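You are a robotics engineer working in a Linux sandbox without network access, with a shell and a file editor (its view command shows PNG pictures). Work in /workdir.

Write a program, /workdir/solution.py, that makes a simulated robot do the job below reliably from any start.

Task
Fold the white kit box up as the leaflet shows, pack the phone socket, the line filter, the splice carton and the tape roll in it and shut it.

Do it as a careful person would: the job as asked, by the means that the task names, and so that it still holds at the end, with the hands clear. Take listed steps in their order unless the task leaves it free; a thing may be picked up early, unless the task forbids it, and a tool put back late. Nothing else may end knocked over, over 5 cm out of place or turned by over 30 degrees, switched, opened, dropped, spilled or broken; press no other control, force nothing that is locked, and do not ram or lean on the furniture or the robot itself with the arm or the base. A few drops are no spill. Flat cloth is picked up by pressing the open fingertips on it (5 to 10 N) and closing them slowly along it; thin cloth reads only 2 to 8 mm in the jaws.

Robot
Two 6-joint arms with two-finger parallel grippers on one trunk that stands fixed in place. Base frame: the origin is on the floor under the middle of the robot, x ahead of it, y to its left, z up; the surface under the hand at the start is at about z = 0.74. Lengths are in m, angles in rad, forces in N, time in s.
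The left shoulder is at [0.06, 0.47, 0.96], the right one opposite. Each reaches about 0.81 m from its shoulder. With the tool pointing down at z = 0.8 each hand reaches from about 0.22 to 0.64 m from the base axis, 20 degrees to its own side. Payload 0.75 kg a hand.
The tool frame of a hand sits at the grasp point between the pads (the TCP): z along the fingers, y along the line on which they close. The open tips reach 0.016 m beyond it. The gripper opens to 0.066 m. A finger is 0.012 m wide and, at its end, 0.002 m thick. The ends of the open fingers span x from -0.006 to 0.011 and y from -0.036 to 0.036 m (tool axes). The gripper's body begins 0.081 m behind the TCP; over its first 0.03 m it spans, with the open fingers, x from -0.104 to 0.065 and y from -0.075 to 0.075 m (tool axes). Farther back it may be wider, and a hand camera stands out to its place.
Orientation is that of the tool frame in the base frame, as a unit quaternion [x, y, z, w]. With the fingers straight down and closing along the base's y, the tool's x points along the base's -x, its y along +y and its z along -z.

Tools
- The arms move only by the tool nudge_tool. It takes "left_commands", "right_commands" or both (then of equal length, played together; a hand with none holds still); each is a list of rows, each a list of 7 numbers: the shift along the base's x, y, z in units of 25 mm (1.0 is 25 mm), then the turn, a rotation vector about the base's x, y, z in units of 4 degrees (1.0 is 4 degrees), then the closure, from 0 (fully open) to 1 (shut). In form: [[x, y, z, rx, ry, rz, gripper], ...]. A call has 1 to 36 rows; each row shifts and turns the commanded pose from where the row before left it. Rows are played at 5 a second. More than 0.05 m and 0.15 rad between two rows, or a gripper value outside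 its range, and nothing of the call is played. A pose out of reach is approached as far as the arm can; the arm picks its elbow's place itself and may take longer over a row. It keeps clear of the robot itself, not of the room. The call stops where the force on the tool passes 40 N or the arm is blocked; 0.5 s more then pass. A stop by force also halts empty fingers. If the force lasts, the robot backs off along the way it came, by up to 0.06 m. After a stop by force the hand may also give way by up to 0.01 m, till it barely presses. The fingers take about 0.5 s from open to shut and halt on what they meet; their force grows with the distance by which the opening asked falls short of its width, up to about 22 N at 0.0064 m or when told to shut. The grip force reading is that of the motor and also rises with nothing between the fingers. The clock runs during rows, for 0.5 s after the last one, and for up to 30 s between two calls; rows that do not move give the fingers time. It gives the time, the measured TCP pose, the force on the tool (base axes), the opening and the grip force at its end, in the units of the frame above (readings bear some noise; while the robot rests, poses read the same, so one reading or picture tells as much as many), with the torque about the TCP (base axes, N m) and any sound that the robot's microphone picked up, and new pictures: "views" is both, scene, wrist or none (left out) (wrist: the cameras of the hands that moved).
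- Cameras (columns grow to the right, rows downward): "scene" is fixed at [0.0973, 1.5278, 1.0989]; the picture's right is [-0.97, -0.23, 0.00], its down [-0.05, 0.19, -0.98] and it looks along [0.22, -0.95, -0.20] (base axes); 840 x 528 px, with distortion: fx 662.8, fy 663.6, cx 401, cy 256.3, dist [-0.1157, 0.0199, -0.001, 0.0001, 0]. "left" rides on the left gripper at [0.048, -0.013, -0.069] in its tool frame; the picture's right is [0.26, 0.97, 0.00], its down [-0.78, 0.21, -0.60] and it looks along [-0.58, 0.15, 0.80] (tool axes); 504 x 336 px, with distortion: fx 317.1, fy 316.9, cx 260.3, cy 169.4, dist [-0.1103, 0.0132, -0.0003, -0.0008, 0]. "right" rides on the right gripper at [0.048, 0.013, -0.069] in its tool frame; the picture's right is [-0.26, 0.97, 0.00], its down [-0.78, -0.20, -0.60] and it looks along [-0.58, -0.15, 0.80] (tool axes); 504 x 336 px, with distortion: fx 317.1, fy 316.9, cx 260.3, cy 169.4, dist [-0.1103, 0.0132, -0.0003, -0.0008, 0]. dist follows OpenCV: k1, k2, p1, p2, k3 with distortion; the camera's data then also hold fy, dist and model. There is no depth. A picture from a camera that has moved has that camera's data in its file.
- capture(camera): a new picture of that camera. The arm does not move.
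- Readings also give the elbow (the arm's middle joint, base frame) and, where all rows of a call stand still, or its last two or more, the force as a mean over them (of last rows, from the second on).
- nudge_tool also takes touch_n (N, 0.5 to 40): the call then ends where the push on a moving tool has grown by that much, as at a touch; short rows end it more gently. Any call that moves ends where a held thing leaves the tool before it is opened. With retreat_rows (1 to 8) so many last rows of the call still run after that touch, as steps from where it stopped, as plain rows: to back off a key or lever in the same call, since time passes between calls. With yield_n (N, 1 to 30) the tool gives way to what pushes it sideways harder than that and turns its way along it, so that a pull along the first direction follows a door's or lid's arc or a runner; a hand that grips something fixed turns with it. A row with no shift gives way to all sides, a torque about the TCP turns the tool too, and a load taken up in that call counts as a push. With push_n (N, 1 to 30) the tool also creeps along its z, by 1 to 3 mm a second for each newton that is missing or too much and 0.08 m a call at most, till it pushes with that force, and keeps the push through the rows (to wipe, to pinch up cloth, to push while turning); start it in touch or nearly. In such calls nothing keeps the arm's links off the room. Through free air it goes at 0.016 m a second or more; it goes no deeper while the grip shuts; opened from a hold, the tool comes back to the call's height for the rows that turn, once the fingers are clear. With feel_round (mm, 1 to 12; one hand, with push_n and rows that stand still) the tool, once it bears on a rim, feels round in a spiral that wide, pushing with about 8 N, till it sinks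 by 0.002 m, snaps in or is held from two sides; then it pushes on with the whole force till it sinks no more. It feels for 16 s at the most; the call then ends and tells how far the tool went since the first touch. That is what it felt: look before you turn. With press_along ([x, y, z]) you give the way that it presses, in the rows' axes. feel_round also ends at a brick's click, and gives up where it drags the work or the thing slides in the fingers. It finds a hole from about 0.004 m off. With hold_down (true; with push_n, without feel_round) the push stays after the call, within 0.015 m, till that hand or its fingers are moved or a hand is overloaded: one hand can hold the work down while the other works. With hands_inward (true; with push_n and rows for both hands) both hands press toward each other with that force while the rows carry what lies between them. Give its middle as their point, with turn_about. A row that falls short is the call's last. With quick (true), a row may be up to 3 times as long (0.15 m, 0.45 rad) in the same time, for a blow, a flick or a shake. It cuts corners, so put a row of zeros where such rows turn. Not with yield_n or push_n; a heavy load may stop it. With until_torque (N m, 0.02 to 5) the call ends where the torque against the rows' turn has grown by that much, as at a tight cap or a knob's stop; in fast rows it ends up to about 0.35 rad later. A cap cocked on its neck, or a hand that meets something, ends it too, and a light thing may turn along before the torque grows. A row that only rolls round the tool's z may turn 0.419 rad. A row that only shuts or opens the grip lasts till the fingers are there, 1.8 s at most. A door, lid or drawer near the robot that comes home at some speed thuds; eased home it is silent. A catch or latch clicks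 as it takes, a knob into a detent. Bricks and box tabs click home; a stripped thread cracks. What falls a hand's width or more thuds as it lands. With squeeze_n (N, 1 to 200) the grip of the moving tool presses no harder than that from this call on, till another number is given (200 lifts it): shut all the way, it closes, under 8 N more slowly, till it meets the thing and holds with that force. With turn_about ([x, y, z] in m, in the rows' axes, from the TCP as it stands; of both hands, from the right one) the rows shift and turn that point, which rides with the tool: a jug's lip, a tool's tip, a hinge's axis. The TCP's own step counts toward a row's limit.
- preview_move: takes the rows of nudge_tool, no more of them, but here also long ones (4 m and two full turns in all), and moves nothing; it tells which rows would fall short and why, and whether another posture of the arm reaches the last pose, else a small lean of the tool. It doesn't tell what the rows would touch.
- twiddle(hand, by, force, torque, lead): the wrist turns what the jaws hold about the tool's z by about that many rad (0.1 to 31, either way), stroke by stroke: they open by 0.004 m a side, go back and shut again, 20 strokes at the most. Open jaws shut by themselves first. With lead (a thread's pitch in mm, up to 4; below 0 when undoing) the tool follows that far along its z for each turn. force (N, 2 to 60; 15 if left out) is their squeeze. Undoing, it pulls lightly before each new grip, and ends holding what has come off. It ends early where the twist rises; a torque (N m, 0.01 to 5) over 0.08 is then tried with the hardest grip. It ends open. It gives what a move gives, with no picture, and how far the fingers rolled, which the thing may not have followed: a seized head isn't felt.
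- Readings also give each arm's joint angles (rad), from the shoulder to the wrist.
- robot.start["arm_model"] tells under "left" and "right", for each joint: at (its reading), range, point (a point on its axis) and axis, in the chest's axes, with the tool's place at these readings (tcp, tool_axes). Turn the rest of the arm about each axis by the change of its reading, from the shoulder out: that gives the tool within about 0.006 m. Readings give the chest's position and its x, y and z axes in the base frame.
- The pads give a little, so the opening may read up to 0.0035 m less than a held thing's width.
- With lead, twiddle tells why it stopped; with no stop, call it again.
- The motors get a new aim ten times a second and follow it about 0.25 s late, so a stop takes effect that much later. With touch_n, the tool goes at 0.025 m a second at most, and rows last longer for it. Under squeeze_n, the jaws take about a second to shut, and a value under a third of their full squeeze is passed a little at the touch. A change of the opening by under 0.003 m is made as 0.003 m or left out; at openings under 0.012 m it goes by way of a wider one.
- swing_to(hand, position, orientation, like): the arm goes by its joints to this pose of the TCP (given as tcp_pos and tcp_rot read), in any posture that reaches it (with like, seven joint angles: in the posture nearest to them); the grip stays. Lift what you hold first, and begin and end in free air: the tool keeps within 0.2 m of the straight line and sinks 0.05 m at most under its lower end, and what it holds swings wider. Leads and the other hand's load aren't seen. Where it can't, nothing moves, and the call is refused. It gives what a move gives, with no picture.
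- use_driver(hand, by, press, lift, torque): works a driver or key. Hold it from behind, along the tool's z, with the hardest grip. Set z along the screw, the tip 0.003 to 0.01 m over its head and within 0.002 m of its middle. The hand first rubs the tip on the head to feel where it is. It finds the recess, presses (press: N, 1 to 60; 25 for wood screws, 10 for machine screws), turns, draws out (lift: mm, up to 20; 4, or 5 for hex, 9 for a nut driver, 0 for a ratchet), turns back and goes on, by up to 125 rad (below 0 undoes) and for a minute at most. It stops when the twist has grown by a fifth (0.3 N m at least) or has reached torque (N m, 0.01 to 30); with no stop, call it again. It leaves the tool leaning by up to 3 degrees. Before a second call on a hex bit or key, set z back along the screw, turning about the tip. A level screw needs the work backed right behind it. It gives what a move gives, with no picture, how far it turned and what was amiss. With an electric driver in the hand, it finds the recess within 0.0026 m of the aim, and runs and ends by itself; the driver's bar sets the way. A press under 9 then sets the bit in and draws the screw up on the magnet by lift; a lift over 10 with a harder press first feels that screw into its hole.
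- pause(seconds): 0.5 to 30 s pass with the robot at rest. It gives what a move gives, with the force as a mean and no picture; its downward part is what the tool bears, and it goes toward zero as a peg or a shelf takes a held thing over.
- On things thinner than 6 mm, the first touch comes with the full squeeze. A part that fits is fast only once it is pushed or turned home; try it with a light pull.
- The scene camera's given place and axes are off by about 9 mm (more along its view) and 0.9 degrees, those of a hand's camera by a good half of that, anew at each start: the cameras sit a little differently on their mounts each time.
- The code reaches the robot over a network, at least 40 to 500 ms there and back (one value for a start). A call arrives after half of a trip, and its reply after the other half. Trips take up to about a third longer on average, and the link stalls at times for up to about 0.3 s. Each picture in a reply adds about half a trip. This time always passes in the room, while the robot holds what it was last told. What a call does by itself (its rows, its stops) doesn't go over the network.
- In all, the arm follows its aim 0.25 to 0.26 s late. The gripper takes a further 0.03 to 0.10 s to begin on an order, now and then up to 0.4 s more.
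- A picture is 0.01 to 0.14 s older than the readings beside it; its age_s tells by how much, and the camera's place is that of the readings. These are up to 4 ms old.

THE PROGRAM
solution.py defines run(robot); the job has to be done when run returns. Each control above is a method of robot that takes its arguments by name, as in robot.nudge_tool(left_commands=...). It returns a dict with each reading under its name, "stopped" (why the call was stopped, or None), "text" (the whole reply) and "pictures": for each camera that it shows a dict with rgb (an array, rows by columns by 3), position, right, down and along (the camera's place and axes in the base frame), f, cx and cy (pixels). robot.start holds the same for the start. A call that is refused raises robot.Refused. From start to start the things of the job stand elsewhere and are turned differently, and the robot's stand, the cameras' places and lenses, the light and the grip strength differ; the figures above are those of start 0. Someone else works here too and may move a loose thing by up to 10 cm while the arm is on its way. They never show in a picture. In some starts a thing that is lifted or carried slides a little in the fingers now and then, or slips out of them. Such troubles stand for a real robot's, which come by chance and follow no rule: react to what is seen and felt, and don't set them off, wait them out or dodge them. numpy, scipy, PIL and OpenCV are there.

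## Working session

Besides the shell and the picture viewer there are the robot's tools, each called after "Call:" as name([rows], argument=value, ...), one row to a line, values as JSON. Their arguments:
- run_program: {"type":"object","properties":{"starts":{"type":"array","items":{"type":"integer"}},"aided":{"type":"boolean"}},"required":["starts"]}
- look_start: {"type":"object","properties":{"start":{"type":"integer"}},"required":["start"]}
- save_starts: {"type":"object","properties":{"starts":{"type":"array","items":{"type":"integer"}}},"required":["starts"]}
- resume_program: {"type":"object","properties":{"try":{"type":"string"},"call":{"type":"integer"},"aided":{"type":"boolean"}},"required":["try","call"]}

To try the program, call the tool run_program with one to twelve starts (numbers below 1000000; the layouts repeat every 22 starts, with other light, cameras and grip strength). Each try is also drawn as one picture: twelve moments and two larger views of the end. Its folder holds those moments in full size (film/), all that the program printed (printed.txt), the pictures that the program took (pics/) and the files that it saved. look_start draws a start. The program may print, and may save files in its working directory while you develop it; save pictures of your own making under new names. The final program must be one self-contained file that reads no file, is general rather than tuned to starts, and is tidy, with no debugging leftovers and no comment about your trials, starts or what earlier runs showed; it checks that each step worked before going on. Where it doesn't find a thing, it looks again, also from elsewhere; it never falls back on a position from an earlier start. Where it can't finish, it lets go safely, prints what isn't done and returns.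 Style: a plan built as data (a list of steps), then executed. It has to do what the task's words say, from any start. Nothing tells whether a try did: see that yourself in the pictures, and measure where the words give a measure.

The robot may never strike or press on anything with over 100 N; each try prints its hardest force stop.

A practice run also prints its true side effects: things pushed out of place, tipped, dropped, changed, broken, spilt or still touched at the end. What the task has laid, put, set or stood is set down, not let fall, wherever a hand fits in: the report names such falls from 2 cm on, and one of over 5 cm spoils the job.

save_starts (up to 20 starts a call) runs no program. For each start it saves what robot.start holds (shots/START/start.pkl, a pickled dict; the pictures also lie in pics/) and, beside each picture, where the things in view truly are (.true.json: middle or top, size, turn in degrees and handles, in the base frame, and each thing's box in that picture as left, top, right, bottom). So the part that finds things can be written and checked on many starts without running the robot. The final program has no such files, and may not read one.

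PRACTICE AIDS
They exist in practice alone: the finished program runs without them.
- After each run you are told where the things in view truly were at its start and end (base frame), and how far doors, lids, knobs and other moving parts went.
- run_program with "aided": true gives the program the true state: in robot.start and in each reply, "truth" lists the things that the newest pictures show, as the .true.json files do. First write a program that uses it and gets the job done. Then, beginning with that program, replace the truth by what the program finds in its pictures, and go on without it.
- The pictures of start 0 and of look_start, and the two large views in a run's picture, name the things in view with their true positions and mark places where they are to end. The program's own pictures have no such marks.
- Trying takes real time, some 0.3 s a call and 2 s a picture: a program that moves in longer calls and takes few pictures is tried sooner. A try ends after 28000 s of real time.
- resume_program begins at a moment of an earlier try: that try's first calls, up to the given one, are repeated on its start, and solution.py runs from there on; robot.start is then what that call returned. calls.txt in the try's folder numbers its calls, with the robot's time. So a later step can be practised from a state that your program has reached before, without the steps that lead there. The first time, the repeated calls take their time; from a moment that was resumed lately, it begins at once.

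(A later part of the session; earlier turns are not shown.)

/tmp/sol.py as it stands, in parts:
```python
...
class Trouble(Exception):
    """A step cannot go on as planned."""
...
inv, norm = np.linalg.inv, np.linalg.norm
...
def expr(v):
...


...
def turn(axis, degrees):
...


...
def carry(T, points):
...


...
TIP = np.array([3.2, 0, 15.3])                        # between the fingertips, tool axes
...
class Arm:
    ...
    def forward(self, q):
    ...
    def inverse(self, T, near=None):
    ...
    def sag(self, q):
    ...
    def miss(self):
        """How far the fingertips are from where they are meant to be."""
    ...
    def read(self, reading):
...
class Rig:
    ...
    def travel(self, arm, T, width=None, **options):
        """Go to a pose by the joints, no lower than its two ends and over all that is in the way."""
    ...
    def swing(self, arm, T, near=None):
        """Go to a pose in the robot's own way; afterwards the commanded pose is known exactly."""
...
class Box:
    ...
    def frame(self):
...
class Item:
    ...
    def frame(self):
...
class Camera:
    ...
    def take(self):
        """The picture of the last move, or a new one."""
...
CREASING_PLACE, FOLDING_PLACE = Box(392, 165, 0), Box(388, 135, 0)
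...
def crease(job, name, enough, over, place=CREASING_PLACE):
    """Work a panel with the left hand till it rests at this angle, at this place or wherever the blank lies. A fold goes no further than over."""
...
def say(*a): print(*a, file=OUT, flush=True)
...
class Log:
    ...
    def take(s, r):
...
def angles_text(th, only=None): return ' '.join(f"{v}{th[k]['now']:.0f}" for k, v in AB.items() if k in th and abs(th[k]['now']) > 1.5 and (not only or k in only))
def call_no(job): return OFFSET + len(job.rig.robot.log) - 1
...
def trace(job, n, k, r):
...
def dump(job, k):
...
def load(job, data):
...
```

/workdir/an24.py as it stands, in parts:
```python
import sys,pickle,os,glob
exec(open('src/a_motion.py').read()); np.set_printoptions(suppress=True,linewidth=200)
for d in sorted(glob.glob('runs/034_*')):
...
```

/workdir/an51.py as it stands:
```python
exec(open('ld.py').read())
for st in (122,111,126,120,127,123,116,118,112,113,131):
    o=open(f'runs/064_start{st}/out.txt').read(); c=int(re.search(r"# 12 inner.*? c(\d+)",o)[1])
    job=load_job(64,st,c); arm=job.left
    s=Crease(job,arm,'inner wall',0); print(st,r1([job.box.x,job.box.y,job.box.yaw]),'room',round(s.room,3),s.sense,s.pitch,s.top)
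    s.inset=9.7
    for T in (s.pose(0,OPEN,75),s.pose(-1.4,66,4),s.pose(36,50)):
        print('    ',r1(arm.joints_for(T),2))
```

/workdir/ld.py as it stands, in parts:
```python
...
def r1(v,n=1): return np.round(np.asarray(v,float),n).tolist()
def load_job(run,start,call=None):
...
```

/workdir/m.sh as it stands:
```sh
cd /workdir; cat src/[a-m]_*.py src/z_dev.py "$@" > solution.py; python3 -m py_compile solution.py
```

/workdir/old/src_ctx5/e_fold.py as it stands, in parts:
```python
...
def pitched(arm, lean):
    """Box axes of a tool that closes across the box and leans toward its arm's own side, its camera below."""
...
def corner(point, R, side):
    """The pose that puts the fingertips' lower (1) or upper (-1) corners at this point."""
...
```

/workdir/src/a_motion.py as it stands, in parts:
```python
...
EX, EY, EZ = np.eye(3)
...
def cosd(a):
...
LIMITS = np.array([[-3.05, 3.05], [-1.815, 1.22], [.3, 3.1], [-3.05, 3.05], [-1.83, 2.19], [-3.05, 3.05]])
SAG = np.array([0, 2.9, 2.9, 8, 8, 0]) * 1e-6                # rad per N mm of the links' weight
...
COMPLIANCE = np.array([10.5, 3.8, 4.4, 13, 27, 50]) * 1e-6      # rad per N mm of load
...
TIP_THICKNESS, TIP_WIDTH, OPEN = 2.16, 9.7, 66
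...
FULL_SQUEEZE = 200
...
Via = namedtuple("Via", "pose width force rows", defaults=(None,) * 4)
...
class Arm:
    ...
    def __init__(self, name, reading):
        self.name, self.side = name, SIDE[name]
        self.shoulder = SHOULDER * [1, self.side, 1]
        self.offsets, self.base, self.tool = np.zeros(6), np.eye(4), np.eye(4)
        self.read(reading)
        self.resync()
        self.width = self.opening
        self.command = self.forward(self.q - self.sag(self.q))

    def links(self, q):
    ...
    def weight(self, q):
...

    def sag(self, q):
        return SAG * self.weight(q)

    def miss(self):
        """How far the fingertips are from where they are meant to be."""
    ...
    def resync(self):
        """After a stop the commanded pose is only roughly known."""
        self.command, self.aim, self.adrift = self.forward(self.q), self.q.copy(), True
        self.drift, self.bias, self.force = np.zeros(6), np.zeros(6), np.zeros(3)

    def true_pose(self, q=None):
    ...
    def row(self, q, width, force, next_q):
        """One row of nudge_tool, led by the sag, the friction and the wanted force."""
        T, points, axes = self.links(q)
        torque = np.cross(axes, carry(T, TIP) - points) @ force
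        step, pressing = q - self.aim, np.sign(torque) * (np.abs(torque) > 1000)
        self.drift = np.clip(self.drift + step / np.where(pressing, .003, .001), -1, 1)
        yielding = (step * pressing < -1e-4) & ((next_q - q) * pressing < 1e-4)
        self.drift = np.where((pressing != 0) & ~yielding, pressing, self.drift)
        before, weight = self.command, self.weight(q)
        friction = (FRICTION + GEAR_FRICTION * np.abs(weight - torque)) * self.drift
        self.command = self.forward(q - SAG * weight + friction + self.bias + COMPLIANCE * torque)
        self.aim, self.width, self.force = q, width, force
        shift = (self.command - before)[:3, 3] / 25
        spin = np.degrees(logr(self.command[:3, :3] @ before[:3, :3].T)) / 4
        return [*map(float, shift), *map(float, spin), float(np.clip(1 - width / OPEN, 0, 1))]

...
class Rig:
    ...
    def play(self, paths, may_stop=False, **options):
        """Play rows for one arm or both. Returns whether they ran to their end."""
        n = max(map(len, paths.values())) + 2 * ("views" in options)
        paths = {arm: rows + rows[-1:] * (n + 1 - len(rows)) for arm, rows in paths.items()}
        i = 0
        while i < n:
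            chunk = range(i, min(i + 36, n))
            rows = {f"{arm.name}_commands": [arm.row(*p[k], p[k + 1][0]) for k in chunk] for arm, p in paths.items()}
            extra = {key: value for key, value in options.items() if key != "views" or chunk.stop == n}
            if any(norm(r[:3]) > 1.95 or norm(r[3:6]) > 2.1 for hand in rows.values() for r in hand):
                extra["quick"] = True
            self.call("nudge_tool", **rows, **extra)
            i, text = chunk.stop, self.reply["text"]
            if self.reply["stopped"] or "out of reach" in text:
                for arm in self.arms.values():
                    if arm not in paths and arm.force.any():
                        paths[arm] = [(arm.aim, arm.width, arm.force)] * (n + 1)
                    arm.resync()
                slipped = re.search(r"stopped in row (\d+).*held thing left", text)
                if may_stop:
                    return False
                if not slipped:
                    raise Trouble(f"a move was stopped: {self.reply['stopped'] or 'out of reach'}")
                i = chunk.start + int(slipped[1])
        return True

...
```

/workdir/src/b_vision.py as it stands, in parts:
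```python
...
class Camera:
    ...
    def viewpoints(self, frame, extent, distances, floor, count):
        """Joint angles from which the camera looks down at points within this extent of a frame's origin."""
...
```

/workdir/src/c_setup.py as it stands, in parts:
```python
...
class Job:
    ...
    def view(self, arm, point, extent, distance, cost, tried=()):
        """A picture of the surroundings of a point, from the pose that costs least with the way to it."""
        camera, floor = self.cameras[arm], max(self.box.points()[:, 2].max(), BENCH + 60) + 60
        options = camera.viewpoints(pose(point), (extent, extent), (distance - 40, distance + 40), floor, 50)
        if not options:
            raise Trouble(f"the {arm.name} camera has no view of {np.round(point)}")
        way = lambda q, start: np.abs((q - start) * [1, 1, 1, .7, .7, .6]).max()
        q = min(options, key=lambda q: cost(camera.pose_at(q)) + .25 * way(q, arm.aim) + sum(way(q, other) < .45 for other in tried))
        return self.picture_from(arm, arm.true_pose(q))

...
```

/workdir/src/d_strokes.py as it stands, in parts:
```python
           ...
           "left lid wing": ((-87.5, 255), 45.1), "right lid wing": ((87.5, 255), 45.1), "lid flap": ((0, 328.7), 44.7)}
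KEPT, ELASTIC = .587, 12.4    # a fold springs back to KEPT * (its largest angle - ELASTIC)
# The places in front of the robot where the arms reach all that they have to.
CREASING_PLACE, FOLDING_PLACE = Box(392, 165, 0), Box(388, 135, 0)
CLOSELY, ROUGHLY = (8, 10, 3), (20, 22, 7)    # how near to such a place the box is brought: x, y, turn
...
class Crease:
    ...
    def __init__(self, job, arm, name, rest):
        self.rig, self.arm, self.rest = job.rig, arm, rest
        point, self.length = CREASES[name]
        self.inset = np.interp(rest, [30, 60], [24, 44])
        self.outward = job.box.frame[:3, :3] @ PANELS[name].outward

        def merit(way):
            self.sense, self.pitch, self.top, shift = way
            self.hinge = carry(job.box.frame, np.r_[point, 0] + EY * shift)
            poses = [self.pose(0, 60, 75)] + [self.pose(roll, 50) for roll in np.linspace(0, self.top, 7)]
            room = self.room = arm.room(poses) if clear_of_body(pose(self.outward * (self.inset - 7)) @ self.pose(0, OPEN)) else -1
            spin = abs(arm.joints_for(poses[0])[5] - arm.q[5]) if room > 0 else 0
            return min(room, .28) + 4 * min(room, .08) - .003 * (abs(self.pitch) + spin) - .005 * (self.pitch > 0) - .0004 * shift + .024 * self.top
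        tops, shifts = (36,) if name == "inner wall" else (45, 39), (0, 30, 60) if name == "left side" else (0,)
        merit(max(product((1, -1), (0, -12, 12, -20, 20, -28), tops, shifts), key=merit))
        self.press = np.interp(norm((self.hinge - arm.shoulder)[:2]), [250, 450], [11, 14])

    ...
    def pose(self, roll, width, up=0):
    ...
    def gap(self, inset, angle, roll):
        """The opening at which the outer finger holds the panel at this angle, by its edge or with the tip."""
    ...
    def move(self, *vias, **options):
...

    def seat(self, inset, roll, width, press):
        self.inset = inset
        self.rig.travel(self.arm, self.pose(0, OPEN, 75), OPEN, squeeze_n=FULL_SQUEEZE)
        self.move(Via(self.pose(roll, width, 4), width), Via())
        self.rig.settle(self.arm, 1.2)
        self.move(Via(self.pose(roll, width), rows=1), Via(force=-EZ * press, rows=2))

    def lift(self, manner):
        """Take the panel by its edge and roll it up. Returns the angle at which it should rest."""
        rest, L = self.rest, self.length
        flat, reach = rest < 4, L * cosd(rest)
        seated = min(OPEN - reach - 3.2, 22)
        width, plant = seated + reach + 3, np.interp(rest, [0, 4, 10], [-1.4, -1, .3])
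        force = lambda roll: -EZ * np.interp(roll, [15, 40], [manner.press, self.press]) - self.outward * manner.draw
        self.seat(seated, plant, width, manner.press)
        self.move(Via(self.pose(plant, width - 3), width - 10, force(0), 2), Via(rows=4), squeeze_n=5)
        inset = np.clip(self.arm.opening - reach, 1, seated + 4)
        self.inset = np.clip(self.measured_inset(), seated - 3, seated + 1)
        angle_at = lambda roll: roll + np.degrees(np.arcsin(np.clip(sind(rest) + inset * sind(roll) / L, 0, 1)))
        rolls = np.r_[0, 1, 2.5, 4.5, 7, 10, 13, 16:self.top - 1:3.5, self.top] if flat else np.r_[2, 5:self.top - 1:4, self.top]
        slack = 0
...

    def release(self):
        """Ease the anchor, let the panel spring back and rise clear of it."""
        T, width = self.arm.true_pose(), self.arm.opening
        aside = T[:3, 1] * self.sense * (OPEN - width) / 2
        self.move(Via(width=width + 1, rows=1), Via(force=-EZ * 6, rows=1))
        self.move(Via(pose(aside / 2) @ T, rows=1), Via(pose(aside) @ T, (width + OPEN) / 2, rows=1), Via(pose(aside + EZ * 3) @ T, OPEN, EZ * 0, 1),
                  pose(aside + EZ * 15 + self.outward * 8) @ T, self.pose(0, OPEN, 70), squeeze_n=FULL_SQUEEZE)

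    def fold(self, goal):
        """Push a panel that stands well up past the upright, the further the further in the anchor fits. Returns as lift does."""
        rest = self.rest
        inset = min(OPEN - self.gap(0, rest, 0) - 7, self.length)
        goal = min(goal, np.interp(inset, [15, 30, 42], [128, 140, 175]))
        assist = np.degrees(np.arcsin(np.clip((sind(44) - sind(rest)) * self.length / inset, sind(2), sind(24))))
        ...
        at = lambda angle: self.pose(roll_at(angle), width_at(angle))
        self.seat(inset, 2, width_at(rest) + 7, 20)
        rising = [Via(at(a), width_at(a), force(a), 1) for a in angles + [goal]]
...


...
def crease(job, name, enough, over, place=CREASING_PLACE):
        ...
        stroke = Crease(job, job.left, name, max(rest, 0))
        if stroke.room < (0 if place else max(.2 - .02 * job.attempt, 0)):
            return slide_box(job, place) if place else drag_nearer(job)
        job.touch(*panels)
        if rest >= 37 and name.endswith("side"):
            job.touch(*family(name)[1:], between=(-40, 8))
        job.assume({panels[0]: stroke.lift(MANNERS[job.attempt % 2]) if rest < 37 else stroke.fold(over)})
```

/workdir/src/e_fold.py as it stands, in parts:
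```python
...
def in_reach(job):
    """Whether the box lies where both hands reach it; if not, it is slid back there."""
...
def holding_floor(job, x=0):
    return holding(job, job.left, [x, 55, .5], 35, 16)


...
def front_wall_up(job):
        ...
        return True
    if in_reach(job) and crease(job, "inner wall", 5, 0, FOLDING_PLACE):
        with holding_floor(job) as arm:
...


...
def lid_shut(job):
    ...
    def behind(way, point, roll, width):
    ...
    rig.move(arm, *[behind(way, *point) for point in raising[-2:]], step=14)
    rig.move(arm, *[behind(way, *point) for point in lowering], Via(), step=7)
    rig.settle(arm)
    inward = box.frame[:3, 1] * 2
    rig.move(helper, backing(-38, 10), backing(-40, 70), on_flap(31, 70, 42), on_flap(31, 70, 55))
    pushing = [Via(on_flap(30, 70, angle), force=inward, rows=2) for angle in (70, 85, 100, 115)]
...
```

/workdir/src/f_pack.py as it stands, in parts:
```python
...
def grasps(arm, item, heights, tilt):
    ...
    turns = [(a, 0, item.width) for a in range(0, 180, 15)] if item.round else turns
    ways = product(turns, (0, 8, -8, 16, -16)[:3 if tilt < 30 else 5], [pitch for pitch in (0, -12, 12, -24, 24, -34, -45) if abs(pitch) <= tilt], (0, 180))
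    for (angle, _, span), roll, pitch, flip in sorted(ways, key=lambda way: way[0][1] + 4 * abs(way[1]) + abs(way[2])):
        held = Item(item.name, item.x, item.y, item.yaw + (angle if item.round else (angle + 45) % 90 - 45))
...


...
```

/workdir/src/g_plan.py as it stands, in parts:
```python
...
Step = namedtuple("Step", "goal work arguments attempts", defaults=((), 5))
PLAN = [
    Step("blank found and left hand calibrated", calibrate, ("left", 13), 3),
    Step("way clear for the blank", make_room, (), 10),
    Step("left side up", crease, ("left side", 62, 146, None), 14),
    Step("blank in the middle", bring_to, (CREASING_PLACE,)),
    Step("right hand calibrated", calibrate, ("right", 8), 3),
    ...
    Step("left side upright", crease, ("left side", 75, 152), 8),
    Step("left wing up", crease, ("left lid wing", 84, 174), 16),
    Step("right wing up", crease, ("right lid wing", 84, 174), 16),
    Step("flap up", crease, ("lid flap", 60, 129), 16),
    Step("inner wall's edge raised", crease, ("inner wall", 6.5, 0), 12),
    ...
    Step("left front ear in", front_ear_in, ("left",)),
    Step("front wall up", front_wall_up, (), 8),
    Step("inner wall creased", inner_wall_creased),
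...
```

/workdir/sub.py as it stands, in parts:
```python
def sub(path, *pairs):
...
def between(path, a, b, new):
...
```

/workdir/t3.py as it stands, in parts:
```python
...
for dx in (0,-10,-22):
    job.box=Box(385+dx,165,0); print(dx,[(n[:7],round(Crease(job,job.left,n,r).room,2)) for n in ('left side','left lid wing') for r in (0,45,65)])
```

```bash
cd /workdir && python3 - <<'EOF'
import pickle,glob,re
for d in sorted(glob.glob('runs/06[24]_start*')):
    out=open(d+'/out.txt').read(); T={int(l.split()[0][1:]):l for l in open(d+'/trace.txt')}
    for m in re.finditer(r'! (\d+) (?:stops so far[^/]*?)?stopped in row (\d+) \((\w+) hand\): (.{22})',out):
        c=int(m[1]); h=m[3][0]; o=[]
        for k in range(c,c+6):
            l=T.get(k,'')
            if k>c and ' swing:' in l: break
            e=re.search(h+r'\[\S*?,(-?\d+)\]e(\[.*?\]) w\S+ g\d+ F(\d+)',l)
            if e: o.append(f"z{e[1]}{e[2]}F{e[3]}")
        print(d[7],d[-3:],c,T.get(c,'x x x').split()[2][:8],h,m[4][4:14],' '.join(o))
EOF
```

```text
2 112 142 fold:133 l held thing z8[-1,2,-1]F4 z78[3,-3,7]F12
2 112 162 release: l held thing z17[18,0,-53]F1 z75[3,-1,4]F7
2 112 208 lift:130 l held thing z17[-3,-3,-5]F1 z78[4,-2,6]F9
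2 112 219 lift:130 l held thing z16[-3,-1,-4]F2 z16[-20,-2,-56]F1 z76[4,-2,4]F9
2 112 220 release: l held thing z16[-20,-2,-56]F1 z76[4,-2,4]F9
2 112 255 lift:130 l held thing z16[1,-1,-5]F4 z16[1,-16,-54]F3 z75[4,0,4]F6
2 112 256 release: l held thing z16[1,-16,-54]F3 z75[4,0,4]F6
2 115 119 release: l held thing z18[-13,1,-52]F3 z80[4,-6,10]F13
2 115 159 fold:134 l held thing z9[-17,0,3]F3 z4[-5,3,-1]F6 z77[2,-7,7]F5
2 116 138 fold:133 l held thing z8[-1,2,0]F1 z78[3,-4,7]F11
2 118 121 release: l held thing z19[-13,1,-52]F1 z81[3,-4,10]F13
2 118 158 fold:133 l held thing z10[1,1,-1]F1 z79[3,-3,9]F10
2 118 168 fold:133 l held thing z9[1,-3,-1]F3 z78[5,-5,8]F10
2 119 135 fold:133 l held thing z10[-1,2,-1]F3 z77[3,-4,7]F12
2 119 367 roll_inn r held thing z12[1,2,5]F1 z23[6,5,16]F14 z19[4,4,12]F8 z54[3,2,11]F12 z101[5,7,16]F6
2 121 119 fold:133 l held thing z8[1,1,-1]F3 z79[3,-5,8]F12
2 121 129 fold:133 l held thing z9[0,-2,-1]F5 z79[5,-4,8]F9
2 122 136 fold:133 l held thing z8[0,0,0]F2 z80[3,-4,9]F12
2 122 146 fold:133 l held thing z10[1,-2,-1]F2 z78[5,-3,8]F9
2 122 222 lift:130 l held thing z18[0,0,-4]F1 z77[2,-2,6]F8
2 123 537 roll_inn r held thing z39[2,6,13]F7 z29[4,10,22]F4 z20[2,5,13]F4 z18[2,4,11]F10 z39[1,-5,-4]F2 z31[-1,-8,-12]F14
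2 123 538 roll_inn r held thing z29[4,10,22]F4 z20[2,5,13]F4 z18[2,4,11]F10 z39[1,-5,-4]F2 z31[-1,-8,-12]F14 z25[4,6,18]F15
2 127 91 release: l held thing z18[-15,2,-53]F2 z82[6,-5,12]F12
2 127 123 fold:133 l held thing z8[0,1,-1]F1 z80[5,-4,9]F12
2 127 133 fold:133 l held thing z9[1,-3,-1]F5 z79[5,-4,8]F9
4 111 188 fold:136 l held thing z9[1,2,-1]F1 z10[0,-1,1]F4 z79[4,-5,9]F11
4 112 120 lift:133 l held thing z16[-1,3,-4]F5 z16[0,-1,0]F4 z80[3,-5,10]F14
4 112 146 fold:136 l held thing z9[0,1,-1]F4 z11[0,-1,1]F4 z79[3,-5,8]F13
4 112 378 roll_inn r held thing z44[2,-13,0]F1 z60[6,3,16]F15 z84[4,6,17]F11 z86[5,3,16]F11 z81[5,6,20]F6 z64[6,6,20]F14
4 112 422 roll_inn r held thing z42[5,-13,-1]F3 z58[9,2,14]F14 z83[6,4,16]F10 z86[7,2,16]F11 z81[6,5,21]F5 z65[8,5,21]F15
4 112 468 roll_inn r held thing z14[4,1,7]F13 z23[7,4,16]F20 z16[4,0,9]F12 z16[4,0,9]F13 z14[1,3,7]F13 z14[1,3,7]F8
4 112 470 click_ta r held thing z16[4,0,9]F12 z16[4,0,9]F13 z14[1,3,7]F13 z14[1,3,7]F8 z15[1,2,8]F1 z86[4,6,17]F5
4 112 600 settle:3 l arm was bl z63[19,18,5]F5 z65[5,-2,3]F6 z129[2,0,4]F5
4 113 139 fold:136 l held thing z9[1,0,-1]F3 z10[0,0,1]F3 z80[3,-3,9]F12
4 113 366 roll_inn r held thing z13[2,2,6]F2 z20[5,4,13]F20 z16[3,1,9]F7 z13[2,-1,6]F11 z12[2,0,5]F13 z9[1,-2,2]F7
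4 116 162 fold:136 l held thing z9[-1,1,-1]F2 z10[0,0,1]F2 z79[4,-5,9]F12
4 118 91 lift:133 l held thing z17[5,-1,-5]F4 z17[0,0,0]F3 z17[3,-2,0]F9 z79[5,-3,9]F8
4 118 92 release: l held thing z17[0,0,0]F3 z17[3,-2,0]F9 z79[5,-3,9]F8
4 122 139 fold:136 l held thing z10[-1,0,-1]F3 z10[0,0,1]F4 z79[4,-4,8]F9
4 122 208 lift:133 l held thing z18[0,3,-4]F0 z17[-1,1,-1]F6 z77[4,0,5]F9
4 123 167 fold:136 l held thing z10[0,1,-1]F0 z10[1,0,1]F3 z80[3,-4,9]F11
4 123 184 fold:136 l held thing z9[1,-3,-2]F7 z9[2,-1,0]F6 z79[4,-5,9]F9
4 123 448 roll_inn r held thing z14[2,2,7]F10 z19[6,3,12]F21 z16[4,1,9]F6 z11[3,1,4]F3 z11[3,0,4]F7 z14[3,1,7]F0
4 127 33 transfer l held thing z30[-10,-502,7]F2 z37[2,-3,7]F6 z97[6,-6,17]F11 z158[6,-6,18]F6
4 127 185 fold:136 l held thing z10[1,-2,-1]F5 z10[2,-1,0]F4 z79[5,-4,9]F10
4 127 408 roll_inn r held thing z15[3,2,8]F12 z23[6,5,16]F17 z17[4,2,10]F8 z17[5,1,10]F2 z16[5,0,9]F9 z10[4,-1,3]F8
4 127 476 transfer l held thing z73[-71,-115,2]F8 z79[1,-2,6]F7 z154[2,-4,11]F13
4 131 112 lift:133 l held thing z17[1,3,-3]F1 z17[0,-1,0]F5 z80[4,-5,10]F14
4 131 140 fold:136 l held thing z8[0,2,-1]F2 z10[1,-1,2]F3 z80[3,-5,9]F13
4 131 371 click_ta l force on t z9[4,-1,6]F8 z69[4,-3,8]F8
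4 131 431 roll_inn r held thing z36[4,0,10]F5 z26[8,7,19]F13 z24[4,5,17]F2 z17[3,4,10]F7 z13[2,3,6]F4 z13[2,2,6]F5
4 131 572 settle:3 l arm was bl z64[18,16,6]F2 z66[2,-2,2]F4 z133[4,-3,6]F4
```

```bash
cd /workdir && cat > an53.py <<'EOF'
exec(open('ld.py').read())
for d in sorted(glob.glob(f'runs/{sys.argv[1]}_start*')):
    L=pickle.load(open(d+'/log.pkl','rb')); T={int(l.split()[0][1:]):l for l in open(d+'/trace.txt')}
    cs=[c for c,l in T.items() if ' roll_inner_wall:' in l or ' click_tabs:' in l]
    if cs: print(d[-3:],' '.join(('|' if 'click' in T[c] and 'click' not in T[c-1] else '')+f"{norm(L[c][2]['left_force']):.0f}" for c in cs[:48]))
job=load_job(64,112,load_job(64,112)[-1]); L=job.L
for c,h in ((378,'right'),(422,'right'),(146,'left'),(120,'left'),(600,'left')):
    a=job.rig.arms[h]; a.read(L[c][2]); print(c,r1(carry(a.forward(a.q-a.sag(a.q)),TIP)-carry(a.forward(a.q),TIP)))
L=pickle.load(open('runs/064_start131/log.pkl','rb'))
for c in range(366,373): print(c,L[c][2]['left_force'],r1(np.array(L[c][2]['left_tcp_pos'])*1000),L[c][2]['right_force'],r1(np.array(L[c][2]['right_tcp_pos'])*1000))
EOF
python3 an53.py 064; grep "^c37[01]\|^c40[0-5] " runs/064_start131/trace.txt | cut -c1-170
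```

```text
112 14 15 14 16 15 16 16 16 4 11 11 12 11 12 11 12 12 12 12 12 11 11 12 11 12 11 11 16 17 16 16 17 16 16 17 3 12 12 11 11 12 13 12 11 11 11 12 11
113 19 18 19 19 18 19 18 19 19 18 1 |1 1 1 1 1 2 1 1 1 1 1
116 21 21 21 21 21 20 21 20 19 21 22 |20 20 20 18 20 20 18 20 19 19 19
118 18 18 18 19 18 18 18 18 19 18 18 |19 17 17 18 18 18 18 18 18 17 18
123 14 15 15 14 15 15 15 15 16 15 1 |2 3 3 2 1 1 1 1 1 1 1
127 17 18 18 18 18 17 18 17 18 18 2 |3 2 1 1 2 2 2 1 2 2 1
131 16 17 18 17 17 15 16 17 18 17 17 |17 2 17 18 18 17 17 18 18 18 18 18 18 |17 18 18 16 17 16 19 17 17 18 19 17 18 18 3 1 |1 1 1 1 1 0 0 2
378 [4.4, 5.4, 17.9]
422 [4.5, 5.4, 18.1]
146 [4.5, -4.7, 10.9]
120 [4.8, -4.6, 11.8]
600 [5.0, -2.8, 9.6]
366 [-0.3, 0.3, 16.8] [370.1, 196.8, 754.9] [0.8, 0.2, 3.5] [373.8, 47.0, 810.9]
367 [-2.0, -0.3, 17.4] [370.2, 196.9, 754.9] [-6.7, -14.3, 4.9] [375.7, 61.7, 810.3]
368 [0.3, -0.7, 16.9] [370.5, 197.1, 754.6] [-8.9, -18.4, 15.2] [376.3, 61.0, 806.3]
369 [-1.5, -0.5, 17.0] [370.4, 197.1, 754.7] [-7.2, -16.1, 4.6] [372.9, 59.6, 772.6]
370 [-0.6, 0.0, 17.2] [370.5, 197.5, 754.7] [8.1, 17.7, -1.4] [373.4, 52.1, 774.1]
371 [-0.2, 0.0, 1.5] [370.5, 196.9, 754.9] [2.5, 5.9, 1.2] [372.4, 51.4, 773.0]
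372 [-0.7, -0.3, 1.6] [370.5, 196.9, 755.0] [6.8, 14.2, -4.5] [375.6, 56.4, 781.5]
c370 t1070 click_tabs:1606 inner_wall_rolled:1640 r[-8,-91,13]e[2,2,6] w5.2/0 g34 F20 | 1.8,2.0,0.1 LS89 RS89 LFE90 RFE90 LBE-5 FW90 WT73 IW107
c371 t1071 click_tabs:1608 inner_wall_rolled:1640 r[-9,-91,12]e[1,1,5] w6.1/5 g4 F7 | 2.0,1.2,-0.1 LS89 RS89 LFE90 RFE90 LBE-5 FW90 WT74 IW106
c400 t1180 click_tabs:1606 inner_wall_rolled:1640 r[-6,-91,9]e[4,1,2] w5.2/0 g33 F20 | 0.5,1.7,-0.1 LS89 RS89 LFE90 RFE90 LBE-5 FW90 WT72 IW108
c401 t1183 click_tabs:1608 inner_wall_rolled:1640 r[-9,-91,6]e[1,1,-1] w6.1/5 g4 F7 | 0.5,1.5,-0.3 LS89 RS89 LFE90 RFE90 LBE-5 FW90 WT76 IW104
c402 t1184 click_tabs:1609 inner_wall_rolled:1640 r[-11,-94,2]e[-1,-2,-5] w11.6/11 g1 F7 | 0.5,1.3,-0.3 LS89 RS89 LFE90 RFE90 LBE-5 FW90 WT79 IW102
c403 t1188 click_tabs:1610 inner_wall_rolled:1640 r[-12,-92,1]e[-2,0,-6] w5.8/0 g8 F13 | -0.3,0.7,-0.6 LS89 RS89 LFE90 RFE90 LBE-5 FW90 WT79 IW101
c404 t1190 click_tabs:1612 inner_wall_rolled:1640 r[-12,-92,1]e[-2,0,-6] w5.8/12 g8 F7 | -0.3,0.7,-0.6 LS89 RS89 LFE90 RFE90 LBE-5 FW90 WT79 IW101
c405 t1191 withdraw:1104 reach:2003 r[-12,-94,1]e[0,-2,-1] w18.0/18 g0 F14 | -0.3,0.7,-0.6 LS89 RS89 LFE90 RFE90 LBE-5 FW90 WT79 IW100
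```

```bash
cd /workdir && for s in 116 118 127; do echo == $s; grep -B5 -A7 "TROUBLE" runs/064_start$s/out.txt | cut -c1-90 | tr '\n' '|' | sed 's/  */ /g'; echo; done; for s in 116 118; do c=$(grep -o "TROUBLE c[0-9]*" runs/064_start$s/out.txt | head -1 | cut -c10-); grep -B4 -A3 "^c$c " runs/064_start$s/trace.txt | cut -d'|' -f1 | sed 's/ make_room:[0-9]*//; s/ <genexpr>:[0-9]*//'; done; grep -B3 -A3 "^c33 \|^c476 " runs/064_start127/trace.txt | cut -d'|' -f1 | sed 's/ make_room:[0-9]*//; s/ <genexpr>:[0-9]*//'
```

```text
== 116
 plan l line f n81 tilt47 skew0 -> 458,624 | see c23 phone 307,-121 e4,-1| see c23 splice 467,-149 e2,-1| see c23 line f 381,-130 e2,5| plan l line f n81 tilt47 skew0 -> 458,624 | TROUBLE c28 the line filter is not held as planned| look c33 1.00 d0.5 0.5,0.7,-0.0| see c34 line f 351,-133 e1,1| plan l line f n82 None | plan l line f n90 None |# 2 left side up c35 t137| look c45 1.00 d0.7 0.2,0.8,-0.0 LS6/7| look c55 0.99 d0.6 0.1,0.8,-0.0 LS30/30|
== 118
 plan l line f n66 tilt45 skew0 -> 470,744 | see c38 tape r 559,1 e1,0| see c38 splice 377,-94 e1,-2| see c38 line f 475,-29 e4,-1| plan l line f n66 tilt45 skew0 -> 470,744 | TROUBLE c43 the line filter is not held as planned| look c48 1.00 d0.5 0.1,0.5,0.2| see c50 line f 410,-11 e1,0| plan l splice n66 tilt24 skew0 -> 470,732 | see c52 line f 409,-12 e2,0| see c52 splice 376,-95 e1,-1| plan l splice n66 tilt24 skew0 -> 470,732 | plan l tape r n54 tilt34 skew120 -> 386,768 |
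== 127
 see c26 tape r 524,-136 e5,0| see c26 phone 340,-166 e5,4| see c26 splice 453,-124 e0,-1| plan l splice n69 tilt45 skew24 -> 470,600 | ! 33 stopped in row 8 (left hand): the held thing left the tool; the commanded pose is | TROUBLE c33 the splice carton has slipped| look c41 1.00 d0.6 0.4,-0.4,0.0| see c42 splice 455,-75 e1,0| plan l splice n69 tilt34 skew0 -> 470,600 | see c43 tape r 524,-136 e5,0| see c43 splice 456,-76 e2,0| plan l splice n69 tilt34 skew0 -> 470,600 |# 2 left side up c51 t182|--| plan r phone n23 tilt0 skew0 -> 338,-36 | plan l phone n21 tilt0 skew0 -> 410,78 | see c469 phone 338,-36 e2,0| plan l phone n21 tilt0 skew0 -> 410,78 | ! 476 stopped in row 5 (left hand): the held thing left the tool; the commanded pose is| TROUBLE c476 the phone socket has slipped| look c483 0.95 d0.6 0.0,1.4,0.0| see c485 phone 339,-36 e1,-0| plan l phone n21 tilt0 skew0 -> 410,78 | see c487 phone 339,-36 e1,0| plan l phone n21 tilt0 skew0 -> 410,78 |# 22 line filter packed c495 t1431| plan l line f n21 None |
c24 t108 transfer:1867 l[-157,-228,63]e[0,0,2] w63.0/62 g0 F15 line[-2,0,-54]t0 
c25 t109 transfer:1868 l[-157,-229,47]e[0,-1,3] w63.0/62 g0 F13 line[-2,1,-38]t0 
c26 t110 settle:379 transfer:1869 l[-158,-228,44]e[0,-1,0] w63.0/62 g0 F5 line[-1,0,-35]t0 
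c27 t111 transfer:1871 l[-157,-229,18]e[1,-1,2] w63.0/62 g0 F15 line[-3,1,-9]t0 
c28 t114 transfer:1874 l[-155,-232,21]e[3,-4,5] w0.0/0 g20 F10 line[-24,0,-12]t0 
c29 t115 withdraw:1104 reach:2003 l[-154,-234,23]e[2,-1,2] w12.0/12 g0 F15 
c30 t116 withdraw:1104 reach:2003 l[-132,-185,69]e[0,0,1] w12.0/12 g0 F14 
c31 t118 withdraw:1104 reach:2003 l[-132,-186,130]e[1,0,2] w12.0/12 g0 F5 
c39 t174 transfer:1867 l[23,-321,54]e[1,0,1] w63.0/62 g0 F17 
c40 t175 transfer:1868 l[23,-322,38]e[2,0,3] w63.0/62 g0 F15 
c41 t176 settle:379 transfer:1869 l[23,-322,35]e[1,0,0] w63.0/62 g0 F3 
c42 t178 transfer:1871 l[23,-323,10]e[1,-2,2] w63.0/62 g0 F17 
c43 t180 transfer:1874 l[26,-324,9]e[4,-2,2] w0.0/0 g25 F2 
c44 t181 withdraw:1104 reach:2003 l[27,-325,11]e[1,-2,2] w12.0/12 g0 F16 
c45 t183 withdraw:1104 reach:2003 l[35,-274,59]e[3,0,0] w12.0/12 g0 F16 
c46 t184 withdraw:1104 reach:2003 l[34,-273,120]e[2,1,2] w12.0/12 g0 F4 
c30 t125 settle:379 transfer:1869 l[140,-203,33]e[0,1,-2] w65.9/66 g0 F18 spli[0,-1,-23]t0 
c31 t127 transfer:1871 l[140,-205,7]e[1,-1,0] w65.9/66 g0 F14 spli[0,1,3]t0 
c32 t129 transfer:1874 l[140,-206,8]e[0,-2,1] w45.4/0 g22 F14 spli[-1,4,3]t0 
c33 t132 transfer:1879 l[122,-125,30]e[-10,-502,7] w0.0/0 g15 F2 spli[-2,-31,-18]t3 
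c34 t133 withdraw:1104 reach:2003 l[124,-128,37]e[2,-3,7] w12.0/12 g0 F6 
c35 t135 withdraw:1104 reach:2003 l[100,-89,97]e[6,-6,17] w12.0/12 g0 F11 
c36 t136 withdraw:1104 reach:2003 l[100,-89,158]e[6,-6,18] w12.0/12 g0 F6 
--
c473 t1376 settle:379 transfer:1869 l[-45,-162,29]e[0,0,-3] w65.9/66 g0 F20 phon[2,1,-19]t0 
c474 t1378 transfer:1871 pack:1951 l[-46,-161,0]e[-1,2,-4] w65.9/66 g0 F2 phon[2,-1,10]t0 
c475 t1380 transfer:1874 pack:1951 l[-46,-160,0]e[-1,3,-4] w54.0/0 g21 F6 phon[2,0,10]t0 
c476 t1382 transfer:1879 pack:1951 l[-44,-164,73]e[-71,-115,2] w0.0/0 g16 F8 
c477 t1384 withdraw:1104 reach:2003 l[-43,-166,79]e[1,-2,6] w12.0/12 g0 F7 
c478 t1386 withdraw:1104 reach:2003 l[-42,-167,154]e[2,-4,11] w12.0/12 g0 F13 
c479 t1387 swing:365 park:1091 r[-82,-527,256]e[-1,0,-1] w63.0/63 g0 F3 
```

```bash
cd /workdir && cp -r src old/src_064 && cat sub.py && python3 - <<'EOF'
exec(open('sub.py').read())
A='src/a_motion.py'
sub(A,'''        self.resync()
        self.width = self.opening
        self.command = self.forward(self.q - self.sag(self.q))
''','''        self.resync()
        self.width = self.opening
''')
sub(A,'''        """After a stop the commanded pose is only roughly known."""
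        self.command, self.aim, self.adrift = self.forward(self.q), self.q.copy(), True''','''        """After a stop the robot holds the arm where it is; the commanded pose is then only roughly known."""
        self.command, self.aim, self.adrift = self.forward(self.q - SAG * self.weight(self.q)), self.q.copy(), True''')
sub(A,'''    def sag(self, q):
        return SAG * self.weight(q)

''','')
sub(A,'''        self.command = self.forward(q - SAG * weight + friction + self.bias + COMPLIANCE * torque)''','''        self.command = self.forward(np.clip(q - SAG * weight + friction + self.bias + COMPLIANCE * torque, *LIMITS.T))''')
sub(A,'''                i = chunk.start + int(slipped[1])''','''                i = min(chunk.start + int(slipped[1]), n - 1)''')
D='src/d_strokes.py'
sub(D,'''        self.inset = np.interp(rest, [30, 60], [24, 44])
''','''        self.inset = min(OPEN - self.length * cosd(rest) - 3.2, 22) if rest < STANDING else min(OPEN - self.gap(0, rest, 0) - 7, self.length)
''')
sub(D,'''            poses = [self.pose(0, 60, 75)] + [self.pose(roll, 50) for roll in np.linspace(0, self.top, 7)]
''','''            poses = [self.pose(0, OPEN, 75), self.pose(-1, OPEN)] + [self.pose(roll, 50) for roll in np.linspace(0, self.top, 7)]
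''')
sub(D,'''KEPT, ELASTIC = .587, 12.4    # a fold springs back to KEPT * (its largest angle - ELASTIC)
''','''KEPT, ELASTIC = .587, 12.4    # a fold springs back to KEPT * (its largest angle - ELASTIC)
STANDING = 37                 # from this angle on, a panel is pushed over rather than lifted
''')
sub(D,'''    def seat(self, inset, roll, width, press):
        self.inset = inset
''','''    def seat(self, roll, width, press):
''')
sub(D,'''        flat, reach = rest < 4, L * cosd(rest)
        seated = min(OPEN - reach - 3.2, 22)
''','''        flat, reach, seated = rest < 4, L * cosd(rest), self.inset
''')
sub(D,'self.seat(seated, plant, width, manner.press)','self.seat(plant, width, manner.press)')
sub(D,'''        rest = self.rest
        inset = min(OPEN - self.gap(0, rest, 0) - 7, self.length)
''','''        rest, inset = self.rest, self.inset
''')
sub(D,'self.seat(inset, 2, width_at(rest) + 7, 20)','self.seat(2, width_at(rest) + 7, 20)')
between(D,'    def release(self):','    def fold(self, goal):','''    def release(self):
        """Let the panel spring back and rise clear of it. The anchor draws back from the crease, where it could jam."""
        T, width = self.arm.true_pose(), self.arm.opening
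        opened = pose(T[:3, 1] * self.sense * (OPEN - width) / 2 - self.outward * 4) @ T
        self.move(Via(width=width + 1, rows=1), Via(pose(-self.outward) @ T, force=-EZ * 6, rows=1))
        self.move(Via(opened, OPEN, rows=int((OPEN - width) / 3.3) + 1), Via(pose(EZ * 4) @ opened, force=EZ * 0, rows=2),
                  pose(EZ * 15 + self.outward * 8) @ opened, self.pose(0, OPEN, 70), squeeze_n=FULL_SQUEEZE)

''')
sub(D,'''        if stroke.room < (0 if place else max(.2 - .02 * job.attempt, 0)):''','''        if stroke.room < (.04 if place else max(.2 - .02 * job.attempt, .04)):''')
sub(D,'if rest >= 37 and','if rest >= STANDING and')
sub(D,'if rest < 37 else','if rest < STANDING else')
G='src/g_plan.py'
sub(G,'("left lid wing", 84, 174)','("left lid wing", 87.5, 178)')
sub(G,'("right lid wing", 84, 174)','("right lid wing", 87.5, 175)')
sub(G,'("lid flap", 60, 129)','("lid flap", 63, 129)')
C='src/c_setup.py'
sub(C,'''        options = camera.viewpoints(pose(point), (extent, extent), (distance - 40, distance + 40), floor, 50)
        if not options:
''','''        options = []
        for further in (0, 80, 160):
            options = options or camera.viewpoints(pose(point), (extent, extent), np.add([-40, 40], distance + further), floor, 50)
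        if not options:
''')
F='src/f_pack.py'
sub(F,'''    ways = product(turns, (0, 8, -8, 16, -16)[:3 if tilt < 30 else 5], [pitch for pitch in (0, -12, 12, -24, 24, -34, -45) if abs(pitch) <= tilt], (0, 180))
''','''    rolls = (0, 8, -8, 16, -16) if tilt > 30 and item.height > 24 else (0, 8, -8)
    ways = product(turns, rolls, [pitch for pitch in (0, -12, 12, -24, 24, -34, -45) if abs(pitch) <= tilt], (0, 180))
''')
EOF
grep -n "sag(" src/*.py; grep -n "def viewpoints" -A22 src/b_vision.py; grep -n "^SIZES" -A2 src/b_vision.py; python3 an51.py | grep room; sed -i 's/(0,45,65)/(0,30,45,65)/' t3.py; python3 t3.py
```

```text
def sub(path, *pairs):
    s=open(path).read()
    for a,b in zip(pairs[::2],pairs[1::2]):
        assert s.count(a)==1,(path,a,s.count(a)); s=s.replace(a,b)
    open(path,'w').write(s)
def between(path, a, b, new):
    s=open(path).read(); i=s.index(a); j=s.index(b,i) if b else len(s); open(path,'w').write(s[:i]+new+s[j:])
src/x3.py:9:    q0=a.solve(placed(p+EZ*40,R)); q0=q0-a.sag(q0)
src/x3.py:11:    q1=a.solve(placed(p,R)); q1=q1-a.sag(q1); cmd((q0+q1)/2); T,pts,ax=a.links(q1); lever=np.cross(ax,carry(T,TIP)-pts)@-EZ
612:    def viewpoints(self, frame, extent, distances, floor, count):
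613-        """Joint angles from which the camera looks down at points within this extent of a frame's origin."""
614-        arm, options = self.arm, []
615-        for _ in range(8000):
616-            tilt, nod, spin, *offset = self.rng.uniform(-1, 1, 6)
617-            R = turn(EX, 40 * tilt) @ turn(EY, 35 * nod) @ turn(EZ, 140 * spin) @ DOWN
618-            if (R @ self.mount[:3, 2])[2] > -.72:
619-                continue
620-            T = self.aim(carry(frame, np.multiply(offset, [*extent, 0])), self.rng.uniform(*distances), R)
621-            x, _, z = T[:3, 3]
622-            if 270 < x < 490 and 270 < x - 130 * R[0, 2] < 490 and z > floor and arm.room([T]) > .25:
623-                q = arm.joints_for(T)
624-                options += [q] * int(abs(q[3]) < 1.3 and abs(q[5]) < 2.6)
625-            if len(options) == count:
626-                break
627-        return options
628-
629-    def plan_views(self, box, count):
630-        """Poses over the blank that tell most about the errors, in a short order."""
631-        options, gains = self.viewpoints(box.frame @ pose(EY * 60), (50, 210), (230, 400), BENCH + 100, 120), []
632-        for q in options:
633-            C = inv(self.pose_at(q))
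634-            moved = [C @ self.pose_at(q, self.values + d) for d in np.diag(SPREADS) * .01]
387:SIZES = {"phone socket": (55, 55, 24), "line filter": (60, 40, 22), "splice carton": (70, 45, 25), "tape roll": (54, 54, 19)}
388-GRID = np.stack([*np.mgrid[230:770:3, -420:930:3], np.zeros((180, 450))], -1)    # the bench, seen from above
389-
122 [376.6, 151.6, 6.3] room 0.093 -1 -12 36
111 [388.5, 154.9, 2.9] room 0.147 -1 -12 36
126 [383.0, 147.5, 1.1] room 0.104 -1 -12 36
120 [404.1, 159.8, 0.9] room 0.159 -1 -12 36
127 [403.5, 155.6, 3.1] room 0.09 1 12 36
123 [390.6, 158.8, 0.2] room 0.141 -1 -12 36
116 [407.1, 155.8, 0.4] room 0.124 -1 -12 36
118 [384.8, 150.4, 2.4] room 0.108 1 12 36
112 [388.5, 160.5, -0.1] room 0.141 -1 -12 36
113 [390.9, 159.5, 1.4] room 0.086 1 12 36
131 [392.6, 161.4, 0.3] room 0.141 -1 -12 36
0 441 353 50.0 ['0.52 p0', '0.52 p0', '0.51 p0']
1 350 159 11.0 ['-1.00 p0', '-1.00 p0', '-1.00 p0']
2 411 174 37.0 ['0.42 p0', '0.42 p0', '0.41 p0']
3 480 17 5.0 ['0.22 p-28', '0.21 p-28', '0.18 p-28']
4 393 123 7.0 ['0.31 p0', '0.30 p0', '0.28 p0']
5 453 145 34.0 ['0.28 p0', '0.27 p0', '0.34 p0']
6 453 129 18.0 ['0.28 p0', '0.27 p0', '0.32 p0']
7 514 222 -15.0 ['0.14 p0', '0.13 p0', '0.10 p20']
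8 468 290 -3.0 ['0.35 p0', '0.34 p0', '0.31 p0']
9 454 86 3.0 ['0.28 p-12', '0.28 p12', '0.29 p-20']
10 467 276 -24.0 ['0.32 p0', '0.31 p0', '0.28 p0']
11 419 178 7.0 ['0.35 p0', '0.34 p0', '0.31 p0']
12 486 170 23.0 ['0.27 p0', '0.28 p0', '0.31 p0']
13 472 229 21.0 ['0.32 p0', '0.31 p0', '0.29 p0']
14 421 92 6.0 ['0.31 p0', '0.30 p0', '0.28 p0']
15 464 47 -17.0 ['0.09 p-28', '0.08 p-28', '0.13 p-28']
16 352 80 5.0 ['-1.00 p0', '-1.00 p0', '-1.00 p0']
17 370 104 -16.0 ['0.32 p0', '0.31 p0', '0.29 p0']
18 473 211 17.0 ['0.28 p0', '0.29 p0', '0.31 p0']
19 472 221 -17.0 ['0.26 p0', '0.25 p0', '0.21 p0']
20 377 114 20.0 ['-1.00 p0', '-1.00 p0', '-1.00 p0']
21 435 16 -16.0 ['0.14 p-28', '0.13 p-28', '0.08 p-28']
0 [('left si', np.float64(0.38)), ('left si', np.float64(0.37)), ('left si', np.float64(0.35)), ('left si', np.float64(0.32)), ('left li', np.float64(0.36)), ('left li', np.float64(0.36)), ('left li', np.float64(0.25)), ('left li', np.float64(0.27))]
-10 [('left si', -1), ('left si', -1), ('left si', -1), ('left si', -1), ('left li', -1), ('left li', -1), ('left li', -1), ('left li', -1)]
-22 [('left si', -1), ('left si', -1), ('left si', -1), ('left si', -1), ('left li', -1), ('left li', -1), ('left li', -1), ('left li', -1)]
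```

```bash
cd /workdir && cat > an54.py <<'EOF'
exec(open('ld.py').read())
job=load_job(64,131,load_job(64,131)[-1]); L=job.L; a=job.right
print([j['range'] for j in L[0][2]['arm_model']['right']['joints']] if 'joints' in L[0][2]['arm_model']['right'] else L[0][2]['arm_model']['right'])
c0=max(c for c in range(404) if L[c][0]=='swing_to' and L[c][1]['hand']=='right'); k=L[c0][1]
T=pose(np.array(k['position'])*1000,Rotation.from_quat(k['orientation']).as_matrix()); q=a.inverse(T)
for c in range(c0+1,405):
    Q=[]
    for r in L[c][1].get('right_commands',[]):
        r=np.array(r); T=pose(T[:3,3]+r[:3]*25,expr(np.radians(r[3:6]*4))@T[:3,:3]); q=a.inverse(T,q); Q.append(q)
    if c>397: print(c,r1(Q[0],3),r1(np.max(Q,0)[1],3),L[c][2]['right_joint angles'])
EOF
python3 an54.py
```

```text
{'at': [0.31608, 0.06597, 0.0, 1.6804, -0.00035, 1.41389, 0.31625], 'range': [[-3.05433, 3.05433], [-1.81514, 1.22173], [0.0, 0.0], [0.03491, 3.10669], [-3.05433, 3.05433], [-1.8326, 2.19911], [-3.05433, 3.05433]], 'point': [[0.06, -0.47, -0.0481], [0.06, -0.47, 0.0], [0.06, -0.47, 0.0], [0.1353, -0.4454, 0.2954], [0.3224, -0.3842, 0.2605], [0.416, -0.3535, 0.243], [0.4142, -0.3542, 0.1383]], 'axis': [[0.0, 0.0, 1.0], [-0.3109, 0.9504, 0.0], [0.0, 0.0, 0.0], [-0.3109, 0.9504, 0.0], [0.9358, 0.3061, -0.1747], [-0.3109, 0.9504, -0.0003], [-0.0176, -0.0061, -0.9998]], 'slides': [False, False, False, False, False, False, False], 'tcp': [0.4126, -0.3548, 0.0433], 'tool_axes': [[-0.9999, 0.0009, 0.0168], [0.0008, 1.0, -0.0061], [-0.0168, -0.0061, -0.9998]]}
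398 [1.116, 0.887, 1.047, -0.289, 0.856, 1.239] 0.928 [1.115, 0.929, 0.0, 1.025, -0.323, 0.899, 1.246]
399 [1.13, 0.96, 0.967, -0.336, 0.943, 1.241] 1.059 [1.138, 1.072, 0.0, 0.812, -0.36, 1.101, 1.216]
400 [1.141, 1.022, 0.837, -0.363, 1.088, 1.224] 1.022 [1.133, 1.042, 0.0, 0.881, -0.365, 1.058, 1.227]
401 [1.133, 1.0, 0.884, -0.366, 1.064, 1.232] 1.046 [1.134, 1.044, 0.0, 0.885, -0.361, 1.058, 1.234]
402 [1.133, 1.042, 0.892, -0.361, 1.069, 1.232] 1.042 [1.136, 1.049, 0.0, 0.888, -0.36, 1.063, 1.23]
403 [1.133, 1.03, 0.884, -0.366, 1.064, 1.232] 1.05 [1.138, 1.051, 0.0, 0.887, -0.36, 1.059, 1.23]
404 [1.133, 1.05, 0.897, -0.357, 1.072, 1.232] 1.05 [1.138, 1.051, 0.0, 0.888, -0.36, 1.058, 1.23]
```

```bash
cd /workdir && python3 - <<'EOF'
exec(open('sub.py').read())
E='src/e_fold.py'
sub(E,'[x, 55, .5], 35, 16','[x, 65, .5], 35, 16')
sub(E,'''    if in_reach(job) and crease(job, "inner wall", 5, 0, FOLDING_PLACE):''','''    if crease(job, "inner wall", 5, 0) and in_reach(job):''')
sub(E,'''    rig.move(arm, *[behind(way, *point) for point in lowering], Via(), step=7)
''','''    rig.move(arm, *[behind(way, *point) for point in lowering], Via(), step=7)
    if norm(arm.miss()) > 15:
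        raise Trouble("a wing sits on its side wall")
''')
sub('src/g_plan.py','front_wall_up, (), 8','front_wall_up, (), 12')
import pickle
S=pickle.load(open('runs/064_start117/states.pkl','rb')); print(sorted(S)[-8:])
s=pickle.loads(S[max(c for c in S if c<=131)]); s['k']=0; S[139]=pickle.dumps(s); S[137]=S[139]; pickle.dump(S,open('runs/064_start117/states.pkl','wb'))
EOF
cat > src/x12.py <<'EOF'
RESUME = (64, 139)
def experiment(job):
    rig, arm = job.rig, job.left; L = rig.robot
    for a in rig.arms.values(): a.resync(); a.width = a.opening
    old = pickle.load(open('/workdir/runs/064_start117/log.pkl', 'rb')); now = L.start
    arm.read(old[138][2]); T0, w0 = arm.true_pose(), arm.opening; arm.read(now)
    rig.swing(arm, arm.true_pose(), arm.q)
    out = job.box.frame[:3, 0]; along = job.box.frame[:3, 1]
    sense = np.sign(T0[:3, 1] @ out); T = pose(T0[:3, 1] * sense * (OPEN - w0) / 2) @ T0
    anchor = carry(T, TIP - [0, sense * (OPEN / 2 + 2), 0])
    about = lambda axis, a, U=T: pose(anchor - turn(axis, a) @ anchor, turn(axis, a)) @ U
    def state(name):
        th = L.truth; say(name, call_no(job), 'tilt', th.get('box', {}).get('tilt'), r1(np.array(th['box']['centre']) * 1000), angles_text(th), 'miss', r1(arm.miss()), 'F', r1(arm.felt)); return th['box']['centre'][2]
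    def test(name):
        rig.move(arm, Via(pose(EZ * 4) @ T, force=EZ * 0, rows=2), pose(EZ * 22) @ T, Via(), views='wrist', may_stop=True); job.cameras[arm].take()
        if state(name) < .7435: rig.move(arm, pose(EZ * 80) @ T); say('FREE'); raise KeyboardInterrupt
        rig.move(arm, pose(EZ * 2) @ T, Via(), Via(T, force=-EZ * 6, rows=2))
    rig.move(arm, pose(EZ * 60) @ T, pose(EZ * 3) @ T, Via(), views='wrist'); job.cameras[arm].take(); state('down')
    test('plain')
    for trick in TRICKS:
        if trick == 'pitch': rig.move(arm, *[Via(about(out, a), force=-EZ * 10, rows=4) for a in (12, -12, 12, -12, 0)], may_stop=True)
        if trick == 'roll': rig.move(arm, *[Via(about(along, a), force=-EZ * 10, rows=4) for a in (-12, 0)], may_stop=True)
        if trick == 'in': rig.move(arm, Via(force=-EZ * 16, rows=2), Via(pose(-out * 14) @ T, rows=5), Via(rows=2), may_stop=True)
        if trick == 'along': rig.move(arm, Via(force=-EZ * 16, rows=2), Via(pose(along * 14) @ T, rows=5), Via(pose(-along * 14) @ T, rows=8), may_stop=True)
        if trick == 'two':
            r = job.right; U = job.box.frame @ corner([55, -80, .5], pitched(r, 45), 1)
            rig.travel(r, pose(EZ * 90) @ U, 8); rig.move(r, pose(EZ * 4) @ U, Via(), Via(U, rows=1), Via(force=-EZ * 20, rows=3))
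            rig.move(arm, Via(pose(EZ * 4) @ T, force=EZ * 0, rows=2), pose(EZ * 22) @ T, Via(), step=4, may_stop=True); state('pulled')
            rig.move(r, Via(force=EZ * 0, rows=2), pose(EZ * 90) @ U)
        state('after ' + trick); test(trick)
    raise KeyboardInterrupt
TRICKS = ['pitch', 'roll', 'in', 'along', 'two']
PLAN[:] = [Step('experiment', experiment, (), 1)]
EOF
sh m.sh src/x12.py
```

```text
[102, 103, 115, 119, 128, 139, 147, 155]
```

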